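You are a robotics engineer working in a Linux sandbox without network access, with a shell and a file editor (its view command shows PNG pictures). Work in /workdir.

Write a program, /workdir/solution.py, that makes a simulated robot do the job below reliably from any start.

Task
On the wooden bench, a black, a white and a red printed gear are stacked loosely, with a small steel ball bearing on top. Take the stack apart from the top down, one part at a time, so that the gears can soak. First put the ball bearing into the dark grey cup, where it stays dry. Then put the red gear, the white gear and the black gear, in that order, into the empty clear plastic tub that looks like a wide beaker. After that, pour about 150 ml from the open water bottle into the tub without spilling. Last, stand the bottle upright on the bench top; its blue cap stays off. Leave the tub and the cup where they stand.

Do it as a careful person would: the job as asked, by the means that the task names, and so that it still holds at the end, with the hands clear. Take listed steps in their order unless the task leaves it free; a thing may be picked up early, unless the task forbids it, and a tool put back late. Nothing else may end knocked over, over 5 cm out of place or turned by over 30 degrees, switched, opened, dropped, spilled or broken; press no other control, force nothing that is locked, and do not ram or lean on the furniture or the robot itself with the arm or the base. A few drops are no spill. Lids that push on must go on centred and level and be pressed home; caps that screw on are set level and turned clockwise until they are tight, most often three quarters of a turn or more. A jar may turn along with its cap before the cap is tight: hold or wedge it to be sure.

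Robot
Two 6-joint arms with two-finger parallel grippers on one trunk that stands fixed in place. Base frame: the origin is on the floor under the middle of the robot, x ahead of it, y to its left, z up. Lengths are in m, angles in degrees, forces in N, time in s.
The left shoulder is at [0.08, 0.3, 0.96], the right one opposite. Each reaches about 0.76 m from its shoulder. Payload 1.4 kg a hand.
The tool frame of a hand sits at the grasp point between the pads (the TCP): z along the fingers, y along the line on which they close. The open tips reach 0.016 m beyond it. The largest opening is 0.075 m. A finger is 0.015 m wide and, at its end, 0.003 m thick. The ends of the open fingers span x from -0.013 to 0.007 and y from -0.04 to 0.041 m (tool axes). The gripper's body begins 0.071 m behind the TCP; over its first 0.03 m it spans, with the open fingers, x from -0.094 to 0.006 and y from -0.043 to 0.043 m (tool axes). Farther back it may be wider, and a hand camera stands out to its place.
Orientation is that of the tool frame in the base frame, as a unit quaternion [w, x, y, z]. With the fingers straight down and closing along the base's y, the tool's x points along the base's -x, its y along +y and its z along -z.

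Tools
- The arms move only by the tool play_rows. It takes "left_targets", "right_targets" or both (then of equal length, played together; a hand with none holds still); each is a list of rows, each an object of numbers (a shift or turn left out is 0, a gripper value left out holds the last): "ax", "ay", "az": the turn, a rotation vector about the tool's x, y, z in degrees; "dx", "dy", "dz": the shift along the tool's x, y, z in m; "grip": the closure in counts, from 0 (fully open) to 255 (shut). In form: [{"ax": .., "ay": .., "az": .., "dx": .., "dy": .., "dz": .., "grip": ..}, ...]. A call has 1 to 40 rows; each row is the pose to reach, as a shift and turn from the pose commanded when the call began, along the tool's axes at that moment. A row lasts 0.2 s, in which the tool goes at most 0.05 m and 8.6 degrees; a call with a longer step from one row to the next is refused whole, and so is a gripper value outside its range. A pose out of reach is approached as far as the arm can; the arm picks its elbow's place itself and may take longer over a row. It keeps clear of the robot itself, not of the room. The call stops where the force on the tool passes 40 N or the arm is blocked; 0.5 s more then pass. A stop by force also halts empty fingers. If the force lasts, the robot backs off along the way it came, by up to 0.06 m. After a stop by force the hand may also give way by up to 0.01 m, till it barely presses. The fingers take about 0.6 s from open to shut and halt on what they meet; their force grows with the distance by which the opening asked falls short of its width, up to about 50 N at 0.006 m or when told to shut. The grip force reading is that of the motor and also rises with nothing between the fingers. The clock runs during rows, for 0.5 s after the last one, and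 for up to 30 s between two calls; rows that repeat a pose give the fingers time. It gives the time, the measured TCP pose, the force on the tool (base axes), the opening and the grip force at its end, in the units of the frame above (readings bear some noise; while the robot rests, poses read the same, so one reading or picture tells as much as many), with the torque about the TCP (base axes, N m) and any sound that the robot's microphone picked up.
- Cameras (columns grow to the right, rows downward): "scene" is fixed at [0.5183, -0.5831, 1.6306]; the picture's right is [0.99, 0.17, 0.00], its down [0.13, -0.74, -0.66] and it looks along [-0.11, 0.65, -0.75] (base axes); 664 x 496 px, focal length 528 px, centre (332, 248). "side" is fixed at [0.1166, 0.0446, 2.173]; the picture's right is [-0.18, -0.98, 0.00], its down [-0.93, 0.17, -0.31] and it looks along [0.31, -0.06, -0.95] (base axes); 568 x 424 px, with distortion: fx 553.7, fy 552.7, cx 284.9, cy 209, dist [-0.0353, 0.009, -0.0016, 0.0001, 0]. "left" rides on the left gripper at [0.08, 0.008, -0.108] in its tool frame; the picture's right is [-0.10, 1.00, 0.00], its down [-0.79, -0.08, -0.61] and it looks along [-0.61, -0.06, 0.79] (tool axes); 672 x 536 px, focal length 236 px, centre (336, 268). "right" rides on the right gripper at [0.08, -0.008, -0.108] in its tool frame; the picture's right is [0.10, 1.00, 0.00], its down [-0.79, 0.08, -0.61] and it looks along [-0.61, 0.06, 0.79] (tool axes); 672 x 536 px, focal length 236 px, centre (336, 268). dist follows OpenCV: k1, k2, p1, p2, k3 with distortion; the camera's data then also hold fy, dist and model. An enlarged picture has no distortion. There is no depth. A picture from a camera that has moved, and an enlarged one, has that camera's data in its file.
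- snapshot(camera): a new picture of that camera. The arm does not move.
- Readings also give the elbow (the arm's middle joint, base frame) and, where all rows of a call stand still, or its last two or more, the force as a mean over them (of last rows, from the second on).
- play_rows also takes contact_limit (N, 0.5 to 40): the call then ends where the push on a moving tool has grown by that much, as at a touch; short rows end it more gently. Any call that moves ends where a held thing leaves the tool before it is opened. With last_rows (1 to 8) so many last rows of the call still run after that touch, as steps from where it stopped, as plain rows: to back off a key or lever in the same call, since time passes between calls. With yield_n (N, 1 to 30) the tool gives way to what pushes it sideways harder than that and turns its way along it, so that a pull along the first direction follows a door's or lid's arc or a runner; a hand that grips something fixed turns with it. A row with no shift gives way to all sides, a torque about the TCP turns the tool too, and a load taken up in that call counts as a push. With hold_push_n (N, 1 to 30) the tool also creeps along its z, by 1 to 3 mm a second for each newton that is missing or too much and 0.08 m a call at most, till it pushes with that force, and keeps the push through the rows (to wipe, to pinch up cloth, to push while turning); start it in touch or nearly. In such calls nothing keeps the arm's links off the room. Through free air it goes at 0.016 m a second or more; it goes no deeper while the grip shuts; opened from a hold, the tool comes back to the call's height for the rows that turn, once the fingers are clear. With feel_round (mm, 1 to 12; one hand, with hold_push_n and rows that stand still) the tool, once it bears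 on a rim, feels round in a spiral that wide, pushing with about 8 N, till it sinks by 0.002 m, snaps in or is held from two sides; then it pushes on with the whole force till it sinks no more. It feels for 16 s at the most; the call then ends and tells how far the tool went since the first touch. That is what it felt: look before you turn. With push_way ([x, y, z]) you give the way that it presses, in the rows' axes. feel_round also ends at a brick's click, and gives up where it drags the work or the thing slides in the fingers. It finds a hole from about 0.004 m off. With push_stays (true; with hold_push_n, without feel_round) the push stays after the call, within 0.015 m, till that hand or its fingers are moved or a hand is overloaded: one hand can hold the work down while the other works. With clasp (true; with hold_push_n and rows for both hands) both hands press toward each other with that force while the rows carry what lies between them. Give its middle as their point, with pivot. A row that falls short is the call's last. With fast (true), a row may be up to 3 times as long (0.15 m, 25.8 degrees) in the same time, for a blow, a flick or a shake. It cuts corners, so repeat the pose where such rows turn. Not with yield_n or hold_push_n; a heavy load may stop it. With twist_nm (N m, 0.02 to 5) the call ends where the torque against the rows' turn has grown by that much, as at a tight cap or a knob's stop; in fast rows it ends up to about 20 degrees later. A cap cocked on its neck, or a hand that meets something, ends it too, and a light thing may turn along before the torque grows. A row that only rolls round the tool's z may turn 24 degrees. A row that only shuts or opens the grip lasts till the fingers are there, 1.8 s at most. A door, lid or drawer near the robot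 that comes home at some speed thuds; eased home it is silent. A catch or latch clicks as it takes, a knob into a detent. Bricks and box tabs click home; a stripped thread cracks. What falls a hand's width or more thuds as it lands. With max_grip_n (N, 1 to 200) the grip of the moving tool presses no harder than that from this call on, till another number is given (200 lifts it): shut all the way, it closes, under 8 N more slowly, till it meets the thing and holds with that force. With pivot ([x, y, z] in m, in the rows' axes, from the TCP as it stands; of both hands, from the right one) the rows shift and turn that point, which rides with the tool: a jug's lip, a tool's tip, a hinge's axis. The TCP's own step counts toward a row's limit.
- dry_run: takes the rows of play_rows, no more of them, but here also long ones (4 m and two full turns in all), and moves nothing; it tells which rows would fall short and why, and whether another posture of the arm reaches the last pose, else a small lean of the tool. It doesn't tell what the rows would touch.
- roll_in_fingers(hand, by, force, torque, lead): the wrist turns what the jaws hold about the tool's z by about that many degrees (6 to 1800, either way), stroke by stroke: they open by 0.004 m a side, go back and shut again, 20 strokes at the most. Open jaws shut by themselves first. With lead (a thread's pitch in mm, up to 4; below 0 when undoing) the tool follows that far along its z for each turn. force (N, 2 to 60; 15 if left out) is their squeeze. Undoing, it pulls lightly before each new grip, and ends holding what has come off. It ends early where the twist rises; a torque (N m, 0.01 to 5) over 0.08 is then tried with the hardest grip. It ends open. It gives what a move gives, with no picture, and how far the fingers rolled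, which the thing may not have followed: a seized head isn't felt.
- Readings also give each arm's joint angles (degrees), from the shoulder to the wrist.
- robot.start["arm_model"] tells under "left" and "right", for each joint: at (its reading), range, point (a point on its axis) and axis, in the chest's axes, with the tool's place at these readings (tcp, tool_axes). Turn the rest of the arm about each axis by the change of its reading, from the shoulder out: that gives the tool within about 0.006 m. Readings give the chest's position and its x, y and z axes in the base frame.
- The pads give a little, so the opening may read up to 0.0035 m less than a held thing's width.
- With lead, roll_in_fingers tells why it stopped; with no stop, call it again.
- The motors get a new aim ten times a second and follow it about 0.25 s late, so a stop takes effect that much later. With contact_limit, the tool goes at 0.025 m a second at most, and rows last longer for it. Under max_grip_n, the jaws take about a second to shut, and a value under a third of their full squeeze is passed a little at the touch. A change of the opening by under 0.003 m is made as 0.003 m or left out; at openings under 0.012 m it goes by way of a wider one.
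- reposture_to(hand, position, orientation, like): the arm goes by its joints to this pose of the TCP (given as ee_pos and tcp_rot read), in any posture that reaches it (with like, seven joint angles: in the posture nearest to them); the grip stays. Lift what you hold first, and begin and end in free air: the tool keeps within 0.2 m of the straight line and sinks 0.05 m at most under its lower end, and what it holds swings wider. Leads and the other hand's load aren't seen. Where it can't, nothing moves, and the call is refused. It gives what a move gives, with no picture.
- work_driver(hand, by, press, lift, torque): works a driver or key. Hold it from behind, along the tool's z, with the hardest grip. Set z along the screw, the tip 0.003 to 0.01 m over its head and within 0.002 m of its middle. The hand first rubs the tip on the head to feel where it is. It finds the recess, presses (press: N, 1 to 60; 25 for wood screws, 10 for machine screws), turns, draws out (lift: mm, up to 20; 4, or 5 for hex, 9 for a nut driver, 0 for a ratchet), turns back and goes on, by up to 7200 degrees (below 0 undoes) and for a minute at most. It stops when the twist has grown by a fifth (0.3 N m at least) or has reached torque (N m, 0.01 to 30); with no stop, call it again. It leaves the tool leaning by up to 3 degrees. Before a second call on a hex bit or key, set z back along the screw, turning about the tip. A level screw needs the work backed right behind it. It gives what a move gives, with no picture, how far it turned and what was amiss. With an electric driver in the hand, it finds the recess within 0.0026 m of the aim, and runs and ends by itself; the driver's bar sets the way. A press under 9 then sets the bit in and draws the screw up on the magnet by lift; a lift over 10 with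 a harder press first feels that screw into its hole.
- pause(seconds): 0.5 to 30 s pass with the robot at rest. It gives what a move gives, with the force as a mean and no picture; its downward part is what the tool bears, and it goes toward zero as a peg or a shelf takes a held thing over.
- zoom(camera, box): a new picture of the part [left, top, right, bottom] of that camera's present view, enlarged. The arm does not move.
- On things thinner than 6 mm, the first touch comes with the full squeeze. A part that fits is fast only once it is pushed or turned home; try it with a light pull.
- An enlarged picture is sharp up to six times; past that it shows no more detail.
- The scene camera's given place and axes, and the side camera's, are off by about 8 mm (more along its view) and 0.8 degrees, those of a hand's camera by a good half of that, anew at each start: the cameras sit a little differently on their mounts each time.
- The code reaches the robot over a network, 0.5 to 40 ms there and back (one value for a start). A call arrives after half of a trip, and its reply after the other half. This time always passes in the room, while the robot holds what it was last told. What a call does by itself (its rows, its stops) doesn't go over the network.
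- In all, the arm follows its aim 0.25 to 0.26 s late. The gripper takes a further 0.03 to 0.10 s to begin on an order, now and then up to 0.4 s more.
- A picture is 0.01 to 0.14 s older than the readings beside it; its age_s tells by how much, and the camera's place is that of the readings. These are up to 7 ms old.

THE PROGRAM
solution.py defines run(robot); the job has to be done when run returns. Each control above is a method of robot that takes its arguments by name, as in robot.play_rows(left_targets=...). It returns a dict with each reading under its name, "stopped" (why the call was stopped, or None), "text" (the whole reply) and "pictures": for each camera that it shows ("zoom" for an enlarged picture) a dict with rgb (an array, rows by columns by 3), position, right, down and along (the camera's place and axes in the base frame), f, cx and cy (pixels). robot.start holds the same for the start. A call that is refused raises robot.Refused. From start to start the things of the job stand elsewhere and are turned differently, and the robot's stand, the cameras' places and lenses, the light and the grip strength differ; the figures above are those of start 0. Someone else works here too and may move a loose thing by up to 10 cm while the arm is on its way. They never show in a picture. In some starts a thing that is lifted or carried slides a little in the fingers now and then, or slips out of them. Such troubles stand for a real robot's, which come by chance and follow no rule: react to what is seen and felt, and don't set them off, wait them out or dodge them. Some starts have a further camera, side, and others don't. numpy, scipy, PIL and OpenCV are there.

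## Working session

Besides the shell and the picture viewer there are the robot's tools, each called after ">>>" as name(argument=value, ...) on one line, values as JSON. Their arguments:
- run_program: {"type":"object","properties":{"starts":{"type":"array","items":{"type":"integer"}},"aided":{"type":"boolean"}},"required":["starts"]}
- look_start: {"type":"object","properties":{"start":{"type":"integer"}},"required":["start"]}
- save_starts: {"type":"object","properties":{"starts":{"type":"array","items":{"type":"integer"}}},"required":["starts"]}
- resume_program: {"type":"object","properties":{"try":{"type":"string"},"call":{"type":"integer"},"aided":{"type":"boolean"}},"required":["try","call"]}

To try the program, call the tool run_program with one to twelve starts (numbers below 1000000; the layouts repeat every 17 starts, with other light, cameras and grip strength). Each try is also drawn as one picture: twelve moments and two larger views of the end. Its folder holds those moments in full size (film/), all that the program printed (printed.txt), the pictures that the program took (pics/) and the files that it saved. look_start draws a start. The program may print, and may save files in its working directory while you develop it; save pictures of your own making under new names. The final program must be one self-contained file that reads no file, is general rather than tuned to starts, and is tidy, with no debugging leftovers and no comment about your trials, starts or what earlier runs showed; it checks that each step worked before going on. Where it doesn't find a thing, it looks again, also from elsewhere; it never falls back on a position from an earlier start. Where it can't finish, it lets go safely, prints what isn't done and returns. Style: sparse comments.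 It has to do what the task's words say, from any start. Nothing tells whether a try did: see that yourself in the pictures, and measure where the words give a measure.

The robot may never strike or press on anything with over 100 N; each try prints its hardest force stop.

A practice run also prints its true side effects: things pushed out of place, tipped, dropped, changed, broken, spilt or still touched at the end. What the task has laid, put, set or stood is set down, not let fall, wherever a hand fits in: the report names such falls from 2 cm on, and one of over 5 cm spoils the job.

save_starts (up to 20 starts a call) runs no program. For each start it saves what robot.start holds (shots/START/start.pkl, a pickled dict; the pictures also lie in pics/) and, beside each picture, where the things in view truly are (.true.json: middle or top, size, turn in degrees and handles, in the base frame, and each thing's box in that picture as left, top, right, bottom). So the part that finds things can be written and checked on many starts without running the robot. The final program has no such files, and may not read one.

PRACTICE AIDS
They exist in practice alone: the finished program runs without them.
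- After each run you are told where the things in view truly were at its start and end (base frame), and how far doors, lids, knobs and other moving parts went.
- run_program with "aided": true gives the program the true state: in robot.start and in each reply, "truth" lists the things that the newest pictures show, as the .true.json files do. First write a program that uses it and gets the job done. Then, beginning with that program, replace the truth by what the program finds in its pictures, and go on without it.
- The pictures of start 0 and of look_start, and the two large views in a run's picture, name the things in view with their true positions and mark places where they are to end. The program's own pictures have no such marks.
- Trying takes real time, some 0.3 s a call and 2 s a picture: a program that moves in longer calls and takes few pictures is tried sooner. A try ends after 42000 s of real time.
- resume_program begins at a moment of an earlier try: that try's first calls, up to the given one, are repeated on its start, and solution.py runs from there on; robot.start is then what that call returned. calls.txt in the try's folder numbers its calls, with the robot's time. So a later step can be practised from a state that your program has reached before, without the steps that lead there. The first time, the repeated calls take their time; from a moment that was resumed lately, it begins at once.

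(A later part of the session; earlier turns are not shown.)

View /workdir/dev/a.png

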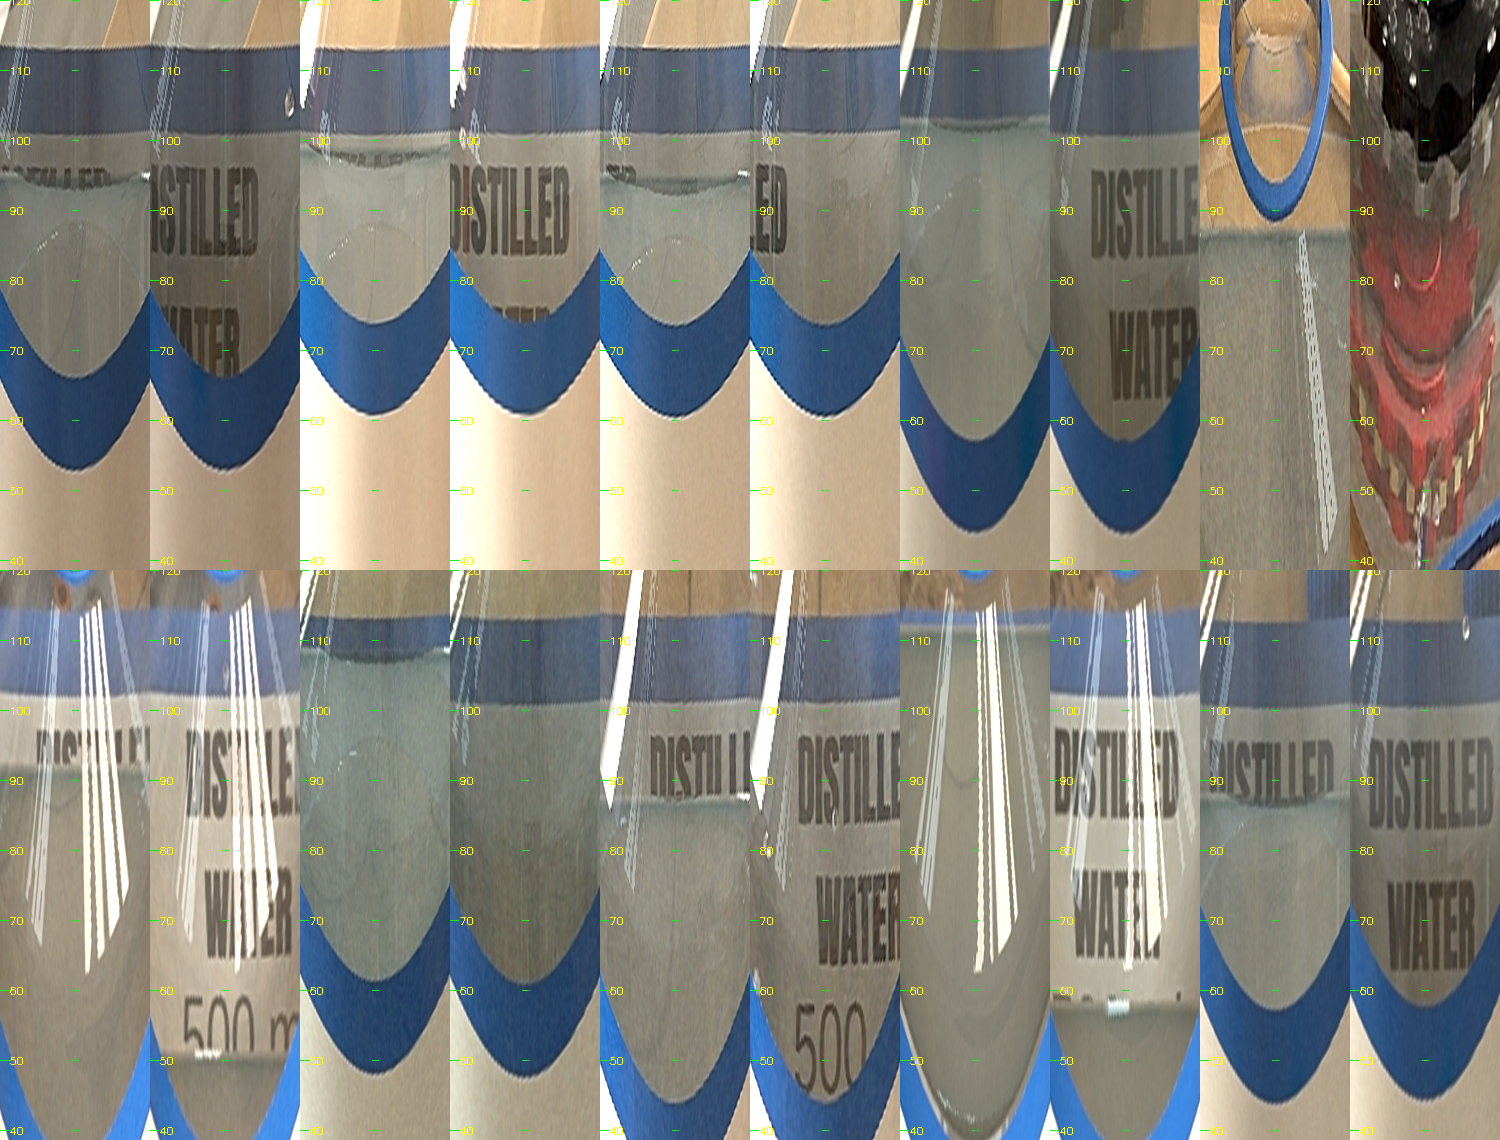

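```bash
cd /workdir; cmp solution.py dev/final_v2.py && echo same; wc solution.py; ls dev | head -150; cat dev/mk.sh; cat dev/po.py
```

```text
same
 1397  8903 68669 solution.py
a.png
a.py
a1.png
a2.png
a_c.py
a_d.py
a_g.py
aims.pkl
b.png
b217.png
b229.png
b230.png
b231.png
chk.py
dbg.py
drop.py
e.py
e1.py
e2.py
ed.py
false.py
final_v1.py
final_v2.py
fl.py
flow.py
fp.py
fq.py
fr.py
grid.py
hard.py
hook.py
j0.py
j1.py
j2.py
j2_c.py
j2_d.py
j2_f.py
j2_g.py
j2_h.py
j3.py
j3_b.py
j3_c.py
j3_d.py
j3_e.py
j3_f.py
j3_g.py
j3_h.py
j3_old.py
k.py
kin_check.py
lay.py
lm.py
m.py
m0.png
m1.png
m2.png
meas.py
mk.sh
mkp.sh
mont.py
mv.py
nopour.py
onlyb.py
p2.py
p3.py
p3r.py
p4r.py
p5r.py
p_base.py
pl.py
pl_d.py
pl_g.py
pnp.py
po.py
po_c.py
po_d.py
po_e.py
po_f.py
po_g.py
po_h.py
pr1.py
pr2.py
pr3.py
pr44.py
relook.py
s.py
s_h.py
shift.py
summ.py
t1.py
t10.py
t11.py
t12.py
t13.py
t14.py
t15.py
t16.py
t17.py
t18.py
t19.py
t2.py
t20.py
t21.py
t22.py
t23.py
t24.py
t25.py
t26.py
t27.py
t28.py
t29.py
t3.py
t30.py
t31.py
t32.py
t33.py
t34.py
t35.py
t36.py
t36b.py
t37.py
t38.py
t39.py
t4.py
t40.py
t41.py
t42.py
t43.py
t44.py
t45.py
t46.py
t47.py
t48.py
t49.py
t5.py
t50.py
t51.py
t52.py
t53.py
t54.py
t55.py
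t56.py
t57.py
t58.py
t59.py
t6.py
t60.py
t61.py
t62.py
t63.py
#!/bin/sh
# mk.sh [extra dev files...]  -> solution.py
cd /workdir/dev; cat k.py v0.py s.py a.py pl.py j2.py po.py j3.py "$@" > ../solution.py; python3 -m py_compile ../solution.py


# ---------------------------------------------------------------- pouring

WANTED, ENOUGH, ML_PER_DEGREE, LAST_TIP = 150, 135, 17, 106
LEVELS = np.arange(0.016, 0.0581, 0.0005)
Look = namedtuple("Look", "wall inside fit")


def volume(level):
    """The water (ml) that stands this high round the three gears."""
    return np.interp(level, [0.003, 0.023, 0.04, 0.06], [0, 76, 133, 240])


def water_line(now, before):
    """The height and the strength of the clearest line that is new on the tub's wall."""
    rise = np.minimum(now.wall, now.wall - before.wall)
    strength = (rise / (1 + np.abs(rise))).mean(1)
    return LEVELS[3:-3][np.argmax(strength)], strength.max() - np.median(strength)


def changed(now, before):
    return np.mean(np.abs(now.inside - before.inside) > 0.08)


class Pour:
    """Tips the bottle over the tub while the other hand's camera watches."""

    def __init__(self, arm, watcher, tub, gap, way, spin, hold, poured):
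        self.arm, self.watcher, self.tub, self.gap = arm, watcher, tub, gap
        self.way, self.spin, self.hold, self.poured = way, spin, hold, poured
        self.tip, self.seen = 0.0, None

    def poses(self, tips):
        return pour_path(self.tub, self.gap, self.way, self.spin, self.hold, tips)

    def rate_views(self, p, R):
        """Scores poses of the watching hand by their distance from the pouring arm and by their sight of the neck."""
        poses = self.poses([0, 30, 60, 90])
        balls, radii = self.arm.balls(self.arm.joints(*poses)[0])
        mine = arm_balls(self.watcher.side, self.watcher.joints(p, R)[0])
        room = gap_to_balls(*mine, balls.reshape(-1, 3), np.tile(radii, 4))
        tcp, tool = poses[0][2], poses[1][2]
        neck = tcp + tool @ self.hold[1].T @ (NECK - self.hold[0])
        sight = neck + np.linspace(0.02, 0.08, 4)[:, None] * unit(p + R @ self.watcher.eye - neck)[:, None]
        clear = gap_to_balls(sight, np.zeros(4), place(tcp, tool, PALM[:, :3]), PALM[:, 3])
        return 3 * np.minimum(room, 0.085) + np.minimum(clear, 0.016)

    def tip_to(self, tip, pace, gain=1.0):
        p, R = self.poses(np.linspace(self.tip, tip, int(abs(tip - self.tip) / 2) + 2)[1:])
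        self.tip = tip
        self.arm.follow(self.arm.joints(p, R)[0], pace, gain)

    def aim(self):
        """Tips the bottle part way and corrects its pose till its neck is seen where it belongs over the tub."""
        seen = False
        for tip, reach, trust in ((42, 0.05, 0.8), (53, 0.02, 0.6), (66, 0.012, 0.0)):
            self.tip_to(tip, 0.5)
            reach = reach if seen or not trust else 0.05
            p, tool = self.arm.pose()
            R = tool @ self.hold[1].T
            neck = self.seen + p + R @ (NECK - self.hold[0]) - self.tub
            view = self.watcher.look(neck - 0.02 * R[:, 2], 0.05 + reach)
            found, axes, fit = locate(view, SHAPES["neck" if trust else "collar"], neck, R, reach, 0.008, 1 + 5 * trust)
            if fit > 0.14:
                ray, sure = unit(found - view.eye), np.interp(fit, [0.15, 0.3], [0.2, 0.5])
                found = view.eye + ray * (sure * norm(found - view.eye) + (1 - sure) * norm(neck - view.eye))
                R = rotation(trust * np.degrees(np.cross(R[:, 2], axes[:, 2]))) @ R
                self.hold = self.hold[0], R.T @ tool
                self.tub, seen = p + R @ (NECK - self.hold[0]) - (found - self.seen), True
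        if not seen:
            raise Lost("the bottle's neck isn't seen over the tub")
        self.tip_to(72, 0.5)

    def look(self):
        """How the colour of the tub's far wall changes with height, the fine detail of its inside, and its outline's fit."""
        view = self.watcher.look(self.seen + 0.045 * UP, 0.085)
        R = turn(2, bearing_of(view.eye - self.seen))
        wall = np.array([ring(inner_radius("tub", z), z, 100, 260, 90)[0] for z in LEVELS])
        inside = np.array([ring(share * inner_radius("tub", z), z, n=120)[0]
                           for share, z in zip(*choices((0.5, 0.75, 1), np.arange(0.003, 0.05, 0.003)))])
        warm, light = (view.sample(view.layer(name, 1.2), place(self.seen, R, wall)) for name in ("warm", "light"))
        fine, broad = (view.sample(view.layer("light", blur), place(self.seen, R, inside)) for blur in (1.5, 6))
        inside = (fine - broad) * np.minimum(np.exp(broad - np.nanmedian(broad)), 1)
        fit = SHAPES["tub"].rate(view, self.seen[None] + SHAPES["tub"].middle * UP, np.eye(3)[None], 0.002)[0]
        return Look(np.nan_to_num((warm[6:] - warm[:-6]) * (light[6:] - light[:-6] < 0.55) / 0.15), inside, fit)

    def stream(self, onset):
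        """Tips on till enough has run out, going by the tip since the first splash and by the rising water line."""
        looks = 2 * [self.look()]
        while self.poured < WANTED and self.tip < LAST_TIP:
            step = 0.8 if self.poured else 1.2
            self.tip_to(self.tip + step, 1.0, 0.25)
            looks.append(self.look())
            splashing, (level, strength) = changed(looks[-1], looks[-2]) > 0.02, water_line(looks[-1], looks[-3])
            if not self.poured and splashing:
                onset = min(onset, self.tip + 0.7)
            elif not self.poured and strength < 0.22:
                onset = LAST_TIP
            self.poured += ML_PER_DEGREE * np.clip(self.tip - onset, 0, step)
            if self.tip > onset or strength > 0.22:
                onset, error = min(onset, self.tip), volume(level + 0.004) - self.poured
                if abs(error) < np.interp(strength, [0.17, 0.3], [45, 150]):
                    self.poured += np.clip(4 * (strength - 0.07), 0, 0.6) * error

    def gauge(self, dry):
        """Reads how much is in the tub once the water has calmed."""
        lines = []
        for seconds in (2.5, 0.5, 0.6):
            self.arm.robot.pause(seconds=seconds)
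            look = self.look()
            lines.append(water_line(look, dry))
        level, strength = np.median(lines, axis=0)
        if strength > 0.15:
            return volume(level)
        return self.poured if changed(look, dry) > 0.06 else 0.0

    def fill(self):
        self.tip_to(74, 0.5, 0.25)
        dry, onset = self.look(), LAST_TIP
        if dry.fit < 0.08 and not self.poured:
            raise Lost("the tub isn't under the bottle")
        while True:
            self.stream(onset)
            top = self.tip
            self.tip_to(top - 10, 1.3, 0.25)
            self.poured = self.gauge(dry)
            if self.poured > ENOUGH:
                return
            if top >= LAST_TIP:
                raise Trouble(f"only {self.poured:.0f} ml have run out")
            self.tip_to(top - 3, 0.5, 0.25)
            onset = top - 1.3 if self.poured else LAST_TIP
```

```bash
cd /workdir; ls; ls -d */ | head; ls tries 2>/dev/null | tail -30; cat dev/j3.py
```

```text
__pycache__
dev
pics
runs
shots
solution.py
start0
__pycache__/
dev/
pics/
runs/
shots/
start0/


# ---------------------------------------------------------------- the job

ASIDE, TILT = choices(np.arange(-80, 81, 5), np.arange(20, 56, 2.5))
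AHEAD = {"cup": (-0.001, 0.006, 0.011, 0.014), "tub": (0.013, 0.013, 0.013, 0.013)}
BEST_TILT = {"cup": 25, "tub": 38}
BOTTLE_SAG = np.array([0, 1.4, 1.7, 2.8, 0, 0])


def slant_cost(part, dip):
    """The price of letting go with the part's far edge dipped by so many degrees."""
    if part == "bearing":
        return 0.0002 * np.abs(dip)
    return 0.0004 * np.abs(dip) + 0.003 * np.abs(dip - np.clip(dip, 0, 11 if part == "white" else 0))


class Job(Bench):

    def rest(self, vessel):
        """How high a vessel is filled with parts."""
        return 0.004 + sum(SIZES[name][0][1] for name, into in self.done.items() if into == vessel)

    def release_spots(self, part, vessel, R, middle):
        """The TCP's places from the vessel's foot for letting go of a part whose middle is held so, and the part's falls.

        The fingers get deepest with the part at the far wall, which also steadies the pile.
        """
        (radius, height), rest = SIZES[part][0], self.rest(vessel)
        wall = inner_radius(vessel, rest) - radius
        ahead = np.interp(norm(R[:, :2, 2]), [0.34, 0.5, 0.64, 0.77], AHEAD[vessel])[:, None] * unit(R[..., 2] * [1, 1, 0])
        goal = self.pile.get(vessel, ahead)
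        if vessel in self.pile and norm(goal) > wall - 0.007:
            goal = unit(goal) * wall
        spots = goal + (rest + height / 2) * UP - (R @ middle[..., None])[..., 0]
        fall = deepest(vessel, place(spots * [1, 1, 0], R, finger_points(2 * radius + 0.003))) - spots[:, 2]
        return spots + np.maximum(fall - 0.005, -0.008)[:, None] * UP, fall

    def rate_releases(self, arm, part, vessel, R, middle):
        spots, fall = self.release_spots(part, vessel, R, middle)
        stops = self.at[vessel] + arm.offset + np.stack([spots, spots * [1, 1, 0] + 0.135 * UP], 1)
        R = R[:, None] @ turn(1, [0, -9])
        score = self.rate_poses(arm, stops, R, opening=2 * SIZES[part][0][0] + 0.004, within=(vessel,), skip=(part,))
        return score - np.maximum(fall, -0.007) - 5 * np.maximum(fall - 0.04, 0)

    def plan_release(self, arm, part, vessel, middle, gripped):
        """The tool axes, as they will be read, that keep the part as flat as it lay when the axes read gripped."""
        tilt = np.degrees(np.arccos(-gripped[2, 2]))
        straight = bearing_of(self.at[vessel] - shoulder(arm.side))
        tilts = np.where(np.abs(TILT - tilt) <= 1.25, tilt, TILT)
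        R = turn(2, straight + ASIDE - bearing_of(gripped[:, 2])) @ gripped @ turn(1, tilt - tilts)
        score = self.rate_releases(arm, part, vessel, arm.lean @ R, middle) - slant_cost(part, tilt - tilts)
        i = np.argmax(score - 0.00004 * np.abs(ASIDE))
        if score[i] < -0.5:
            raise Trouble(f"the {arm.side} hand doesn't reach the {vessel}")
        return R[i]

    def plan_grasp(self, arm, part, vessel):
        """The tool axes for a grasp after which the part can be laid flat into the vessel."""
        R = facing(bearing_of(self.at[vessel] - shoulder(arm.side)) + ASIDE, TILT - 2.5)
        middle = ((SIZES[part][0][1] / 2 * UP - over(np.zeros(3), part, R, 0))[:, None] @ R)[:, 0]
        later = (self.rate_releases(arm, part, vessel, R, middle) - slant_cost(part, TILT[:, None] - TILT)).max(1)
        foot = self.at[part] + arm.offset
        pile = [name for name in PARTS if name in self.at and norm((self.at[name] - self.at[part])[:2]) < 0.03]
        R = facing(bearing_of(foot - shoulder(arm.side)) + ASIDE, TILT)
        stops = np.stack([over(foot, part, R, up) for up in (0, 0.035, 0.065)], 1)
        score = later + self.rate_poses(arm, stops, R[:, None], opening=GAPE[part], within=pile)
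        i = self.best(score - 0.0003 * np.abs(TILT - BEST_TILT[vessel]) - 0.00004 * np.abs(ASIDE))
        return score[i], arm, R[i]

    def close_on(self, arm, name, force, balls):
        """Grips a thing that is covered by these balls."""
        p, R = arm.pose()
        arm.grip(0, max_grip_n=force)
        self.check_hold(arm, name)
        arm.home, arm.load = (name, p, R), np.c_[(balls[:, :3] - p) @ R, balls[:, 3]]

    def check_hold(self, arm, name):
        if not -0.008 < arm.width() - 2 * SIZES[name][0][0] < 0.002:
            raise Slipped(f"the fingers don't hold the {name}")

    def take(self, arm, part, R):
        """Grips a part and lifts it. Gives its middle in the tool's axes, and these axes as they were read."""
        radius, height = SIZES[part][0]
        arm.grip(GAPE[part])
        self.travel(arm, over(self.at[part] + arm.offset, part, R, 0.065), R)
        for up, reach in ((0.035, 0.05), (0.014, 0.012), (0, 0.008), (0, 0.006)):
            try:
                if up > 0 or part != "bearing" or R[2, 2] < -0.85:
                    foot = self.sight(arm, part, reach, depth=max(0.012, 0.7 * reach), lean=3.0 if reach > 0.02 else 2.0,
                                      trust=(0.6, 0.6) if part == "bearing" else (0.5, 0))
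            except Lost:
                if up > 0:
                    raise
            arm.way_out = GAPE[part], over(foot, part, R, 0.065), R
            miss = arm.settle(over(foot, part, R, up), R, 0.001 if up < 0.02 else 0.003, tries=10 if reach < 0.007 else 3)
        if miss > 0.0035:
            raise Trouble(f"the {arm.side} hand doesn't come to rest at the {part}")
        self.close_on(arm, part, 20, np.r_[foot + height / 2 * UP, radius + 0.003][None])
        _, p, gripped = arm.home
        arm.slide(p + 0.025 * UP, gripped, 0.5)
        arm.slide(arm.way_out[1], gripped, 0.5)
        self.check_hold(arm, part)
        arm.way_out = None
        return (foot + height / 2 * UP - p) @ gripped, arm.lean.T @ gripped

    def see_held(self, arm, part, middle, gripped):
        """The held part's middle as the hand's camera sees it now."""
        (p, R), half = arm.pose(), SIZES[part][0][1] / 2
        view, axes = arm.look(p + R @ middle, 0.045), arm.read()[1] @ gripped.T
        foot, axes, fit = locate(view, SHAPES[part], p + R @ middle - half * axes[:, 2], axes, 0.006, 0.002, 2.0)
        return (foot + half * axes[:, 2] - p) @ R if fit > 0.3 else middle

    def see_pile(self, arm, vessel, foot):
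        """Looks for the topmost gear in a vessel. Gives how far it lies from where it was thought to, if it is seen."""
        inside = [name for name in PARTS[:3] if self.done.get(name) == vessel]
        if not inside:
            return None
        guess = foot + (self.rest(vessel) - SIZES[inside[0]][0][1]) * UP
        view = arm.look(guess + 0.01 * UP, 0.055)
        fit, found = on_level(view, SHAPES[inside[0]], guess, 0.018, 0.004, 2.0)
        if fit < 0.22:
            return None
        off, ahead = (found - foot - self.pile[vessel]) * [1, 1, 0], unit((found - view.eye) * [1, 1, 0])
        if abs(off @ ahead) < 0.001 + 0.004 * len(inside):
            off -= (off @ ahead) * ahead
        self.pile[vessel] = self.pile[vessel] + off
        return norm(off)

    def stop_over(self, arm, part, vessel, axes, middle, foot, height):
        """The pose at this height over a vessel from which a part goes down clear of the rim."""
        R = arm.lean @ axes
        spot = self.release_spots(part, vessel, R[None], middle)[0][0]
        inward, leaned = np.interp(height - spot[2], [0.01, 0.025], [0.75, 0.5]), R @ turn(1, -np.arange(13))
        p = foot + (inward * (spot + R @ middle) - leaned @ middle) * [1, 1, 0] + height * UP
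        i = np.argmax(np.minimum(arm.joints(p, leaned)[1], 8))
        return p[i], leaned[i]

    def come_over(self, arm, part, vessel, middle, gripped):
        """Carries a part to just above its vessel, which is sought anew if it isn't there."""
        for k in range(5):
            axes = self.plan_release(arm, part, vessel, middle, gripped)
            self.travel(arm, *self.stop_over(arm, part, vessel, axes, middle, self.at[vessel] + arm.offset, 0.135), 0.7)
            try:
                foot = self.sight(arm, vessel, 0.04, lean=3.0)
                arm.settle(*self.stop_over(arm, part, vessel, axes, middle, foot, 0.12), 0.0015)
                foot = self.sight(arm, vessel, 0.012, least=0.17 - 0.03 * k)
                if (self.see_pile(arm, vessel, foot) or 0) < 0.008:
                    return foot, axes
            except Moved:
                continue
            except Lost:
                arm.offset = arm.offset * UP
                self.find(vessel, arms=[arm])
        raise Trouble(f"the {arm.side} hand doesn't get over the {vessel}")

    def put(self, arm, part, vessel, middle, gripped):
        """Lays a part into a vessel and draws the hand out. Tells whether the part is known to be there."""
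        foot, axes = self.come_over(arm, part, vessel, middle, gripped)
        middle, R = self.see_held(arm, part, middle, gripped), arm.lean @ axes
        spot = self.release_spots(part, vessel, R[None], middle)[0][0]
        arm.way_out = 2 * SIZES[part][0][0] + 0.002, *self.stop_over(arm, part, vessel, axes, middle, foot, 0.135)
        arm.settle(*self.stop_over(arm, part, vessel, axes, middle, foot, spot[2] + 0.026), 0.0015, tries=1)
        arm.settle(*self.stop_over(arm, part, vessel, axes, middle, foot, spot[2] + 0.011), 0.001, 0.3, tries=7)
        arm.slide(foot + spot, R, 0.15, gain=0)
        self.check_hold(arm, part)
        self.let_go(arm, 2 * SIZES[part][0][0])
        home, arm.home = arm.home, None
        self.done[part], self.pile[vessel] = vessel, (spot + R @ middle) * [1, 1, 0]
        self.draw_back(arm)
        self.see_pile(arm, vessel, foot)
        sure = part == "bearing" or self.shows(arm, part, foot)
        if arm.grip(0) > 0.01:
            arm.home = home
            del self.done[part]
            raise Trouble(f"the {part} has stayed in the hand")
        return sure

    def let_go(self, arm, width):
        """Opens the fingers inside a vessel, higher up where its rim is in their way."""
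        for _ in range(6):
            if arm.grip(width + 0.005) > width + 0.004:
                return
            arm.grip(0, max_grip_n=200)
            p, R = arm.pose()
            arm.slide(p - 0.004 * R[:, 2], R, 0.3, gain=0)
        raise Trouble("the fingers have no room to open")

    def move_part(self, part, vessel):
        """Moves a part into a vessel and makes sure that it is there."""
        if part in self.done:
            return
        self.survey()
        score, arm, R = max((self.plan_grasp(arm, part, vessel) for arm in self.arms), key=lambda plan: plan[0])
        if score < -0.5:
            raise Trouble(f"no arm can take the {part} to the {vessel}")
        held = self.take(arm, part, R)
        home, searchers = self.at.pop(part), []
        try:
            sure = self.put(arm, part, vessel, *held)
        except Trouble as trouble:
            p, R = arm.pose()
            off = norm((p + R @ held[0] - self.at[vessel] - arm.offset)[:2])
            if off > 0.08 or (arm.home and arm.grip(0) > 0.01):
                self.at[part] = home
                raise
            print(trouble)
            self.done[part], sure = vessel, part == "bearing" and off < 0.02
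            searchers = [arm, self.other(arm)] if off > 0.025 else []
            self.pile.setdefault(vessel, np.zeros(3))
        self.recover()
        if not sure and (self.astray(part, vessel, searchers) or (vessel == "tub" and not self.in_tub(part, arm))):
            del self.done[part]
            raise Trouble(f"the {part} isn't in the {vessel}")

    def plan_bottle(self, arm):
        foot = self.at["bottle"] + arm.offset
        straight = bearing_of(foot - shoulder(arm.side))
        heading, tilt = choices(straight + np.arange(-70, 71, 5), [62, 65, 68, 71, 74])
        R = facing(heading, tilt)
        stops = np.stack([beside(foot, R, back) for back in (0.09, 0.045, 0)] + [beside(foot + 0.11 * UP, R, 0)], 1)
        score = self.rate_poses(arm, stops, R[:, None], opening=OPEN, skip=("bottle",))
        score -= 0.0005 * np.abs(tilt - 68) + 0.00005 * np.abs(heading - straight)
        i = self.best(score)
        R = facing(0, tilt[i])
        return score[i] + self.plan_pour(arm, (beside(0, R, 0), R))[0], arm, facing(heading[i], tilt[i])

    def take_bottle(self, arm, R):
        """Grips the bottle and lifts it. Gives the tool's pose in the bottle's axes."""
        arm.grip(OPEN)
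        self.travel(arm, beside(self.at["bottle"] + arm.offset, R, 0.09) + 0.02 * UP, R)
        for back, reach, trust in ((0.07, 0.04, 0.7), (0.05, 0.012, 0.5), (0.03, 0.01, 0), (0, 0.008, 0)):
            foot = self.sight(arm, "bottle", reach, lean=3.0 if reach > 0.02 else 1.5, trust=(trust, trust), least=0.14)
            arm.way_out = OPEN, beside(foot, R, 0.09), R
            arm.settle(beside(foot, R, back), R, 0.0015 if back < 0.06 else 0.004)
        self.close_on(arm, "bottle", 40, BOTTLE_BALLS + np.r_[foot, 0])
        _, p, R = arm.home
        arm.follow([arm.goal - BOTTLE_SAG], 0.3, gain=0)
        for up in (0.03, 0.11):
            arm.slide(p + up * UP, R, 0.4)
            self.check_hold(arm, "bottle")
        slid = self.slid(arm, "bottle")
        if slid > 0.012:
            raise Slipped("the bottle has slid down in the fingers")
        arm.way_out = None
        axes = turn(2, -bearing_of(R[:, 2]))
        return axes @ (p - foot) + slid * UP, axes @ R

    def slid(self, arm, name):
        """How far an upright thing has slid down in the fingers. At a hub or a neck their opening tells it."""
        if name in PARTS:
            return 0.012 if arm.width() < 1.5 * SIZES[name][0][0] else 0.0
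        if arm.width() < 0.056:
            return np.interp(arm.width(), [0.028, 0.056], [0.078, 0.045])
        (p, R), band, slides = arm.pose(), SHAPES["band"], np.arange(-0.01, 0.05, 0.001)
        fits = band.rate(arm.look(p, 10), p - beside(0, R, 0) + (band.middle - slides[:, None]) * UP, np.eye(3)[None], 0.003)
        return slides[np.argmax(fits)] if fits.max() > 0.2 else 0.0

    def set_down(self, arm):
        """Sets what the hand holds down where it came from, and lets go."""
        name, p, R = arm.home
        here, p = arm.pose()[0], p + self.slid(arm, name) * UP
        top = max(here[2], p[2] + 0.11)
        for stop in (np.r_[here[:2], top], np.r_[p[:2], top])[2 * (norm((here - p)[:2]) < 0.02):]:
            arm.slide(stop, R if stop[0] == p[0] else None, 0.5)
        arm.home, arm.load = None, arm.load[:0]
        if name == "bottle":
            arm.way_out = OPEN, p + beside(0, R, 0.09) - beside(0, R, 0), R
            arm.settle(p + 0.012 * UP, R, 0.003, tries=2)
            arm.slide(p - 0.004 * UP, R, 0.3)
            arm.follow([arm.goal + 0.6 * BOTTLE_SAG], 0.3, gain=0)
        else:
            arm.way_out = GAPE[name], p + 0.065 * UP, R
            for up, within in ((0.015, 0.003), (0, 0.001)):
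                if arm.width() > 0.01:
                    arm.settle(p + up * UP, R, within, tries=2)

    def gap(self):
        """The bearing at which there is most room between the gears and the tub's wall."""
        return bearing_of(-self.pile["tub"])

    def plan_pour(self, arm, hold):
        """The bearing of the pour and the hand's turn about the bottle."""
        s = 1 if arm.side == "right" else -1
        way, spin = choices(s * np.arange(30, 151, 10), s * np.arange(-60, 21, 5))
        tub = self.at["tub"] + arm.offset
        p, R = pour_path(tub, self.gap(), way, spin, hold, [0, 20, 40, 55, 70, 80, 90, 102])
        bottle = place(p, R, (np.r_[BOTTLE_BALLS[:, :3], [1.1 * NECK]] - hold[0]) @ hold[1])
        room = gap_to_posts(bottle[..., :-1, :], BOTTLE_BALLS[:, 3], self.posts(arm, ("bottle", "tub"))).min(-1)
        margin = arm.joints(p, R)[1].min(-1)
        score = self.rate_poses(arm, p, R, opening=0.063, skip=("bottle", "tub")) + 3 * np.minimum(room - 0.02, 0)
        score += 0.001 * np.minimum(margin, 12) - (bottle[:, -2, -1, 2] - tub[2] - 0.1)
        score -= 0.0001 * np.abs(way - 90 * s) + 0.0002 * np.abs(spin)
        i = np.argmax(score)
        return score[i], way[i], spin[i]

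    def water(self):
        """Takes the bottle, pours what is still wanted and stands the bottle down again."""
        if self.poured > ENOUGH:
            return
        self.survey()
        score, arm, R = max(map(self.plan_bottle, self.arms), key=lambda plan: plan[0])
        if score < -0.5:
            raise Trouble("no arm can take the bottle")
        hold = self.take_bottle(arm, R)
        home, watcher = self.at.pop("bottle"), self.other(arm)
        try:
            pour = self.line_up(arm, watcher, hold)
            try:
                pour.aim()
                pour.fill()
            finally:
                self.poured = pour.poured
                pour.tip_to(0, 0.5)
        finally:
            self.at["bottle"] = home
        self.recover()

    def line_up(self, arm, watcher, hold):
        """Carries the bottle to the tub and brings the other hand's camera to watch."""
        for _ in range(4):
            score, *plan = self.plan_pour(arm, hold)
            if score < -0.5:
                break
            pour = Pour(arm, watcher, self.at["tub"] + arm.offset, self.gap(), *plan, hold, self.poured)
            arm.slide(*(pose[0] for pose in pour.poses([0])), 0.5)
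            self.watch(watcher, self.at["tub"] + 0.04 * UP, 42, pour.way + 180, pour.rate_views)
            pour.seen = watcher.measure(SHAPES["tub"], self.at["tub"] + watcher.offset, 0.045, 0.025, 3.5, (1, 1), 0.12)
            if pour.seen is not None:
                self.see_pile(watcher, "tub", pour.seen)
                pour.gap = self.gap()
                return pour
            self.park(watcher)
            self.find("tub", arms=[watcher])
        raise Trouble("the bottle can't be lined up with the tub")

    def check_bottle(self):
        self.recover()
        self.find("bottle")

    def prepare(self):
        for arm in self.arms:
            self.rise(arm)
            self.park(arm)
            arm.find_fingers()

    def recover(self):
        """Sets down what is still held and parks both hands."""
        for arm in sorted(self.arms, key=lambda arm: bool(arm.home)):
            if arm.home and arm.grip(0) > 0.01:
                self.set_down(arm)
            arm.home, arm.load = None, arm.load[:0]
            self.park(arm)

    def attempt(self, step, *arguments):
        """Runs a step; after trouble the hands let go safely and it begins anew."""
        for self.setbacks in range(7):
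            try:
                if self.setbacks:
                    self.recover()
                if self.setbacks < 6:
                    step(*arguments)
                    return True
            except (Trouble, self.robot.Refused) as trouble:
                print(trouble)
        return False


def run(robot):
    job = Job(robot)
    steps = [("get the hands ready", job.prepare),
             ("put the bearing into the cup", job.move_part, "bearing", "cup"),
             *((f"put the {gear} gear into the tub", job.move_part, gear, "tub") for gear in ("red", "white", "black")),
             ("pour the water", job.water), ("stand the bottle upright", job.check_bottle)]
    for i, (_, *step) in enumerate(steps):
        if not job.attempt(*step):
            print("Not done: " + "; ".join(words for words, *_ in steps[i:]))
            return
    print(f"Done, with about {job.poured:.0f} ml poured.")
```

```bash
cd /workdir; ls runs | tail -12; ls runs/*045* | head -30; cat dev/t67.py; cat dev/t68.py
```

```text
045_start283
045_start284
045_start285
045_start286
045_start287
045_start288
045_start289
046_start283
047_start283
048_start283
049_start283
050_start283
runs/045_start280:
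calls.txt
film
film.png
pics
printed.txt
solution.py

runs/045_start281:
calls.txt
film
film.png
pics
printed.txt
solution.py

runs/045_start282:
calls.txt
film
film.png
pics
printed.txt
solution.py

runs/045_start283:
calls.txt
film
film.png
pics
printed.txt
# t67.py run start... : bottle level (first scene zoom / last scene zoom) and tub far wall at the gauge, from a run's own pics
import sys
exec(open('/workdir/dev/final_v2.py').read()); exec(open('/workdir/dev/dbg.py').read())
exec(open('t8.py').read().split("if __name__")[0].split('\n',1)[1])
def pic(f):
    j=json.load(open(f)); j['rgb']=cv2.imread(f[:-5]+'.png')[...,::-1].copy(); return View(j)
def level_guess(v,z):
    r=v.ray(v.size/2); return v.eye+r*(z-v.eye[2])/r[2]
ims=[]
for s in sys.argv[2:]:
    d=glob.glob(f'/workdir/runs/{int(sys.argv[1]):03d}_start{s}')[0]; fs=sorted(glob.glob(d+'/pics/*_zoom.json'))
    J=[json.load(open(f)) for f in fs]; sc=[f for f,j in zip(fs,J) if j['position'][2]>1.35]
    out=[]
    for cand in (sc[:6],sc[::-1][:5]):
        best=(0,)
        for f in cand:
            v=pic(f)
            if v.f<1000: continue
            foot,A,fit=locate(v,SHAPES['bottle'],level_guess(v,.95)-.1*UP,reach=.04,depth=.02,lean=1.0)
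            if fit>best[0]: best=(fit,v,foot,A)
            if fit>.3: break
        im=unwrap(best[1],best[2],best[3],lambda z:.0315+0*z,135,225,.02,.13,s=7000,n=150); cv2.putText(im,s+(' a' if out else ' b'),(40,750),0,.6,(0,0,255),2); out.append(im)
    ims+=out
show(ims,10)
# t68.py run start... : last gauge picture with level rings at 40/45/50 mm, wide
import sys
exec(open('/workdir/dev/final_v2.py').read()); exec(open('/workdir/dev/dbg.py').read())
exec(open('t8.py').read().split("if __name__")[0].split('\n',1)[1])
from fp import frames
def pic(f):
    j=json.load(open(f[:-4]+'.json')); j['rgb']=cv2.imread(f)[...,::-1].copy(); return View(j)
ims=[];un=[]
for s in sys.argv[2:]:
    d=glob.glob(f'/workdir/runs/{int(sys.argv[1]):03d}_start{s}')[0]; fs=sorted(glob.glob(d+'/pics/*_zoom.png'))
    F=frames(sys.argv[1],s); e0=pic(F[0]).eye
    same=[f for f in fs if norm(np.array(json.load(open(f[:-4]+'.json'))['position'])-e0)<.002]
    v=pic(same[-1]); r=v.ray(v.size/2); g=v.eye+r*(.895-v.eye[2])/r[2]-.045*UP
    v0=pic(same[0]); best=max((locate(v0,SHAPES['tub'],g+dz*r,reach=.03,depth=.03,lean=3.5) for dz in(-.03,0,.03)),key=lambda x:x[2])
    im=np.clip(255*(v.rgb[::-1,::-1,::-1]/255.)**.75,0,255).astype(np.uint8); im=cv2.resize(im,None,fx=.6,fy=.6,interpolation=cv2.INTER_AREA)
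    cv2.putText(im,s,(3,14),0,.5,(0,255,255),1); ims.append(im)
    rt=lambda z:inner_radius('tub',z)
    u=np.vstack([unwrap(v,best[0],best[1],rt,100,260,.025,.06,s=8000,n=300),unwrap(v,best[0],best[1],rt,-80,80,.025,.06,s=6000,n=300)]); cv2.putText(u,s+' %.2f'%best[2],(100,14),0,.5,(0,0,255),2); un.append(u)
show(ims,4,'a1.png'); show(un,5,'a2.png')
```

```bash
cd /workdir; python3 -m py_compile solution.py && echo compiles; cmp solution.py runs/045_start289/solution.py && cmp solution.py runs/044_start270/solution.py && echo "identical to the file tried in runs 44 and 45"; grep -nE "open\(|imread|imwrite|pickle|truth|np\.load|np\.save|sleep" solution.py; grep -nE "#|print\(" solution.py; sed -n 1,15p solution.py; for s in 27{0..9}; do echo "$s: $(cat runs/044_start$s/printed.txt | tr '\n' '|')"; done; for s in 28{0..9}; do echo "$s: $(cat runs/045_start$s/printed.txt | tr '\n' '|')"; done
```

```text
compiles
identical to the file tried in runs 44 and 45
15:# ---------------------------------------------------------------- geometry
62:# ---------------------------------------------------------------- the arm's body
192:# ---------------------------------------------------------------- pictures
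374:# ---------------------------------------------------------------- the things
430:# ---------------------------------------------------------------- the arm
612:# ---------------------------------------------------------------- planning
693:    # -- free space
760:    # -- finding
888:# ---------------------------------------------------------------- pouring
1021:# ---------------------------------------------------------------- the job
1225:            print(trouble)
1383:                print(trouble)
1395:            print("Not done: " + "; ".join(words for words, *_ in steps[i:]))
1397:    print(f"Done, with about {job.poured:.0f} ml poured.")
"""Take the gear stack apart, put the gears to soak and pour 150 ml of water on them."""
from collections import namedtuple

import cv2
import numpy as np
from scipy import ndimage
from scipy.optimize import least_squares
from scipy.spatial.transform import Rotation

BENCH = 0.85
UP = np.array([0.0, 0.0, 1.0])
OPEN = 0.075


# ---------------------------------------------------------------- geometry
270: the right hand doesn't come to rest at the black|Done, with about 146 ml poured.|
271: Done, with about 144 ml poured.|
272: Done, with about 168 ml poured.|
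273: Done, with about 168 ml poured.|
274: Done, with about 162 ml poured.|
275: Done, with about 149 ml poured.|
276: Done, with about 165 ml poured.|
277: the bottle has slid down in the fingers|Done, with about 149 ml poured.|
278: Done, with about 160 ml poured.|
279: Done, with about 144 ml poured.|
280: Done, with about 160 ml poured.|
281: Done, with about 144 ml poured.|
282: Done, with about 157 ml poured.|
283: Done, with about 162 ml poured.|
284: Done, with about 146 ml poured.|
285: Done, with about 138 ml poured.|
286: Done, with about 144 ml poured.|
287: Done, with about 146 ml poured.|
288: Done, with about 163 ml poured.|
289: Done, with about 157 ml poured.|
```

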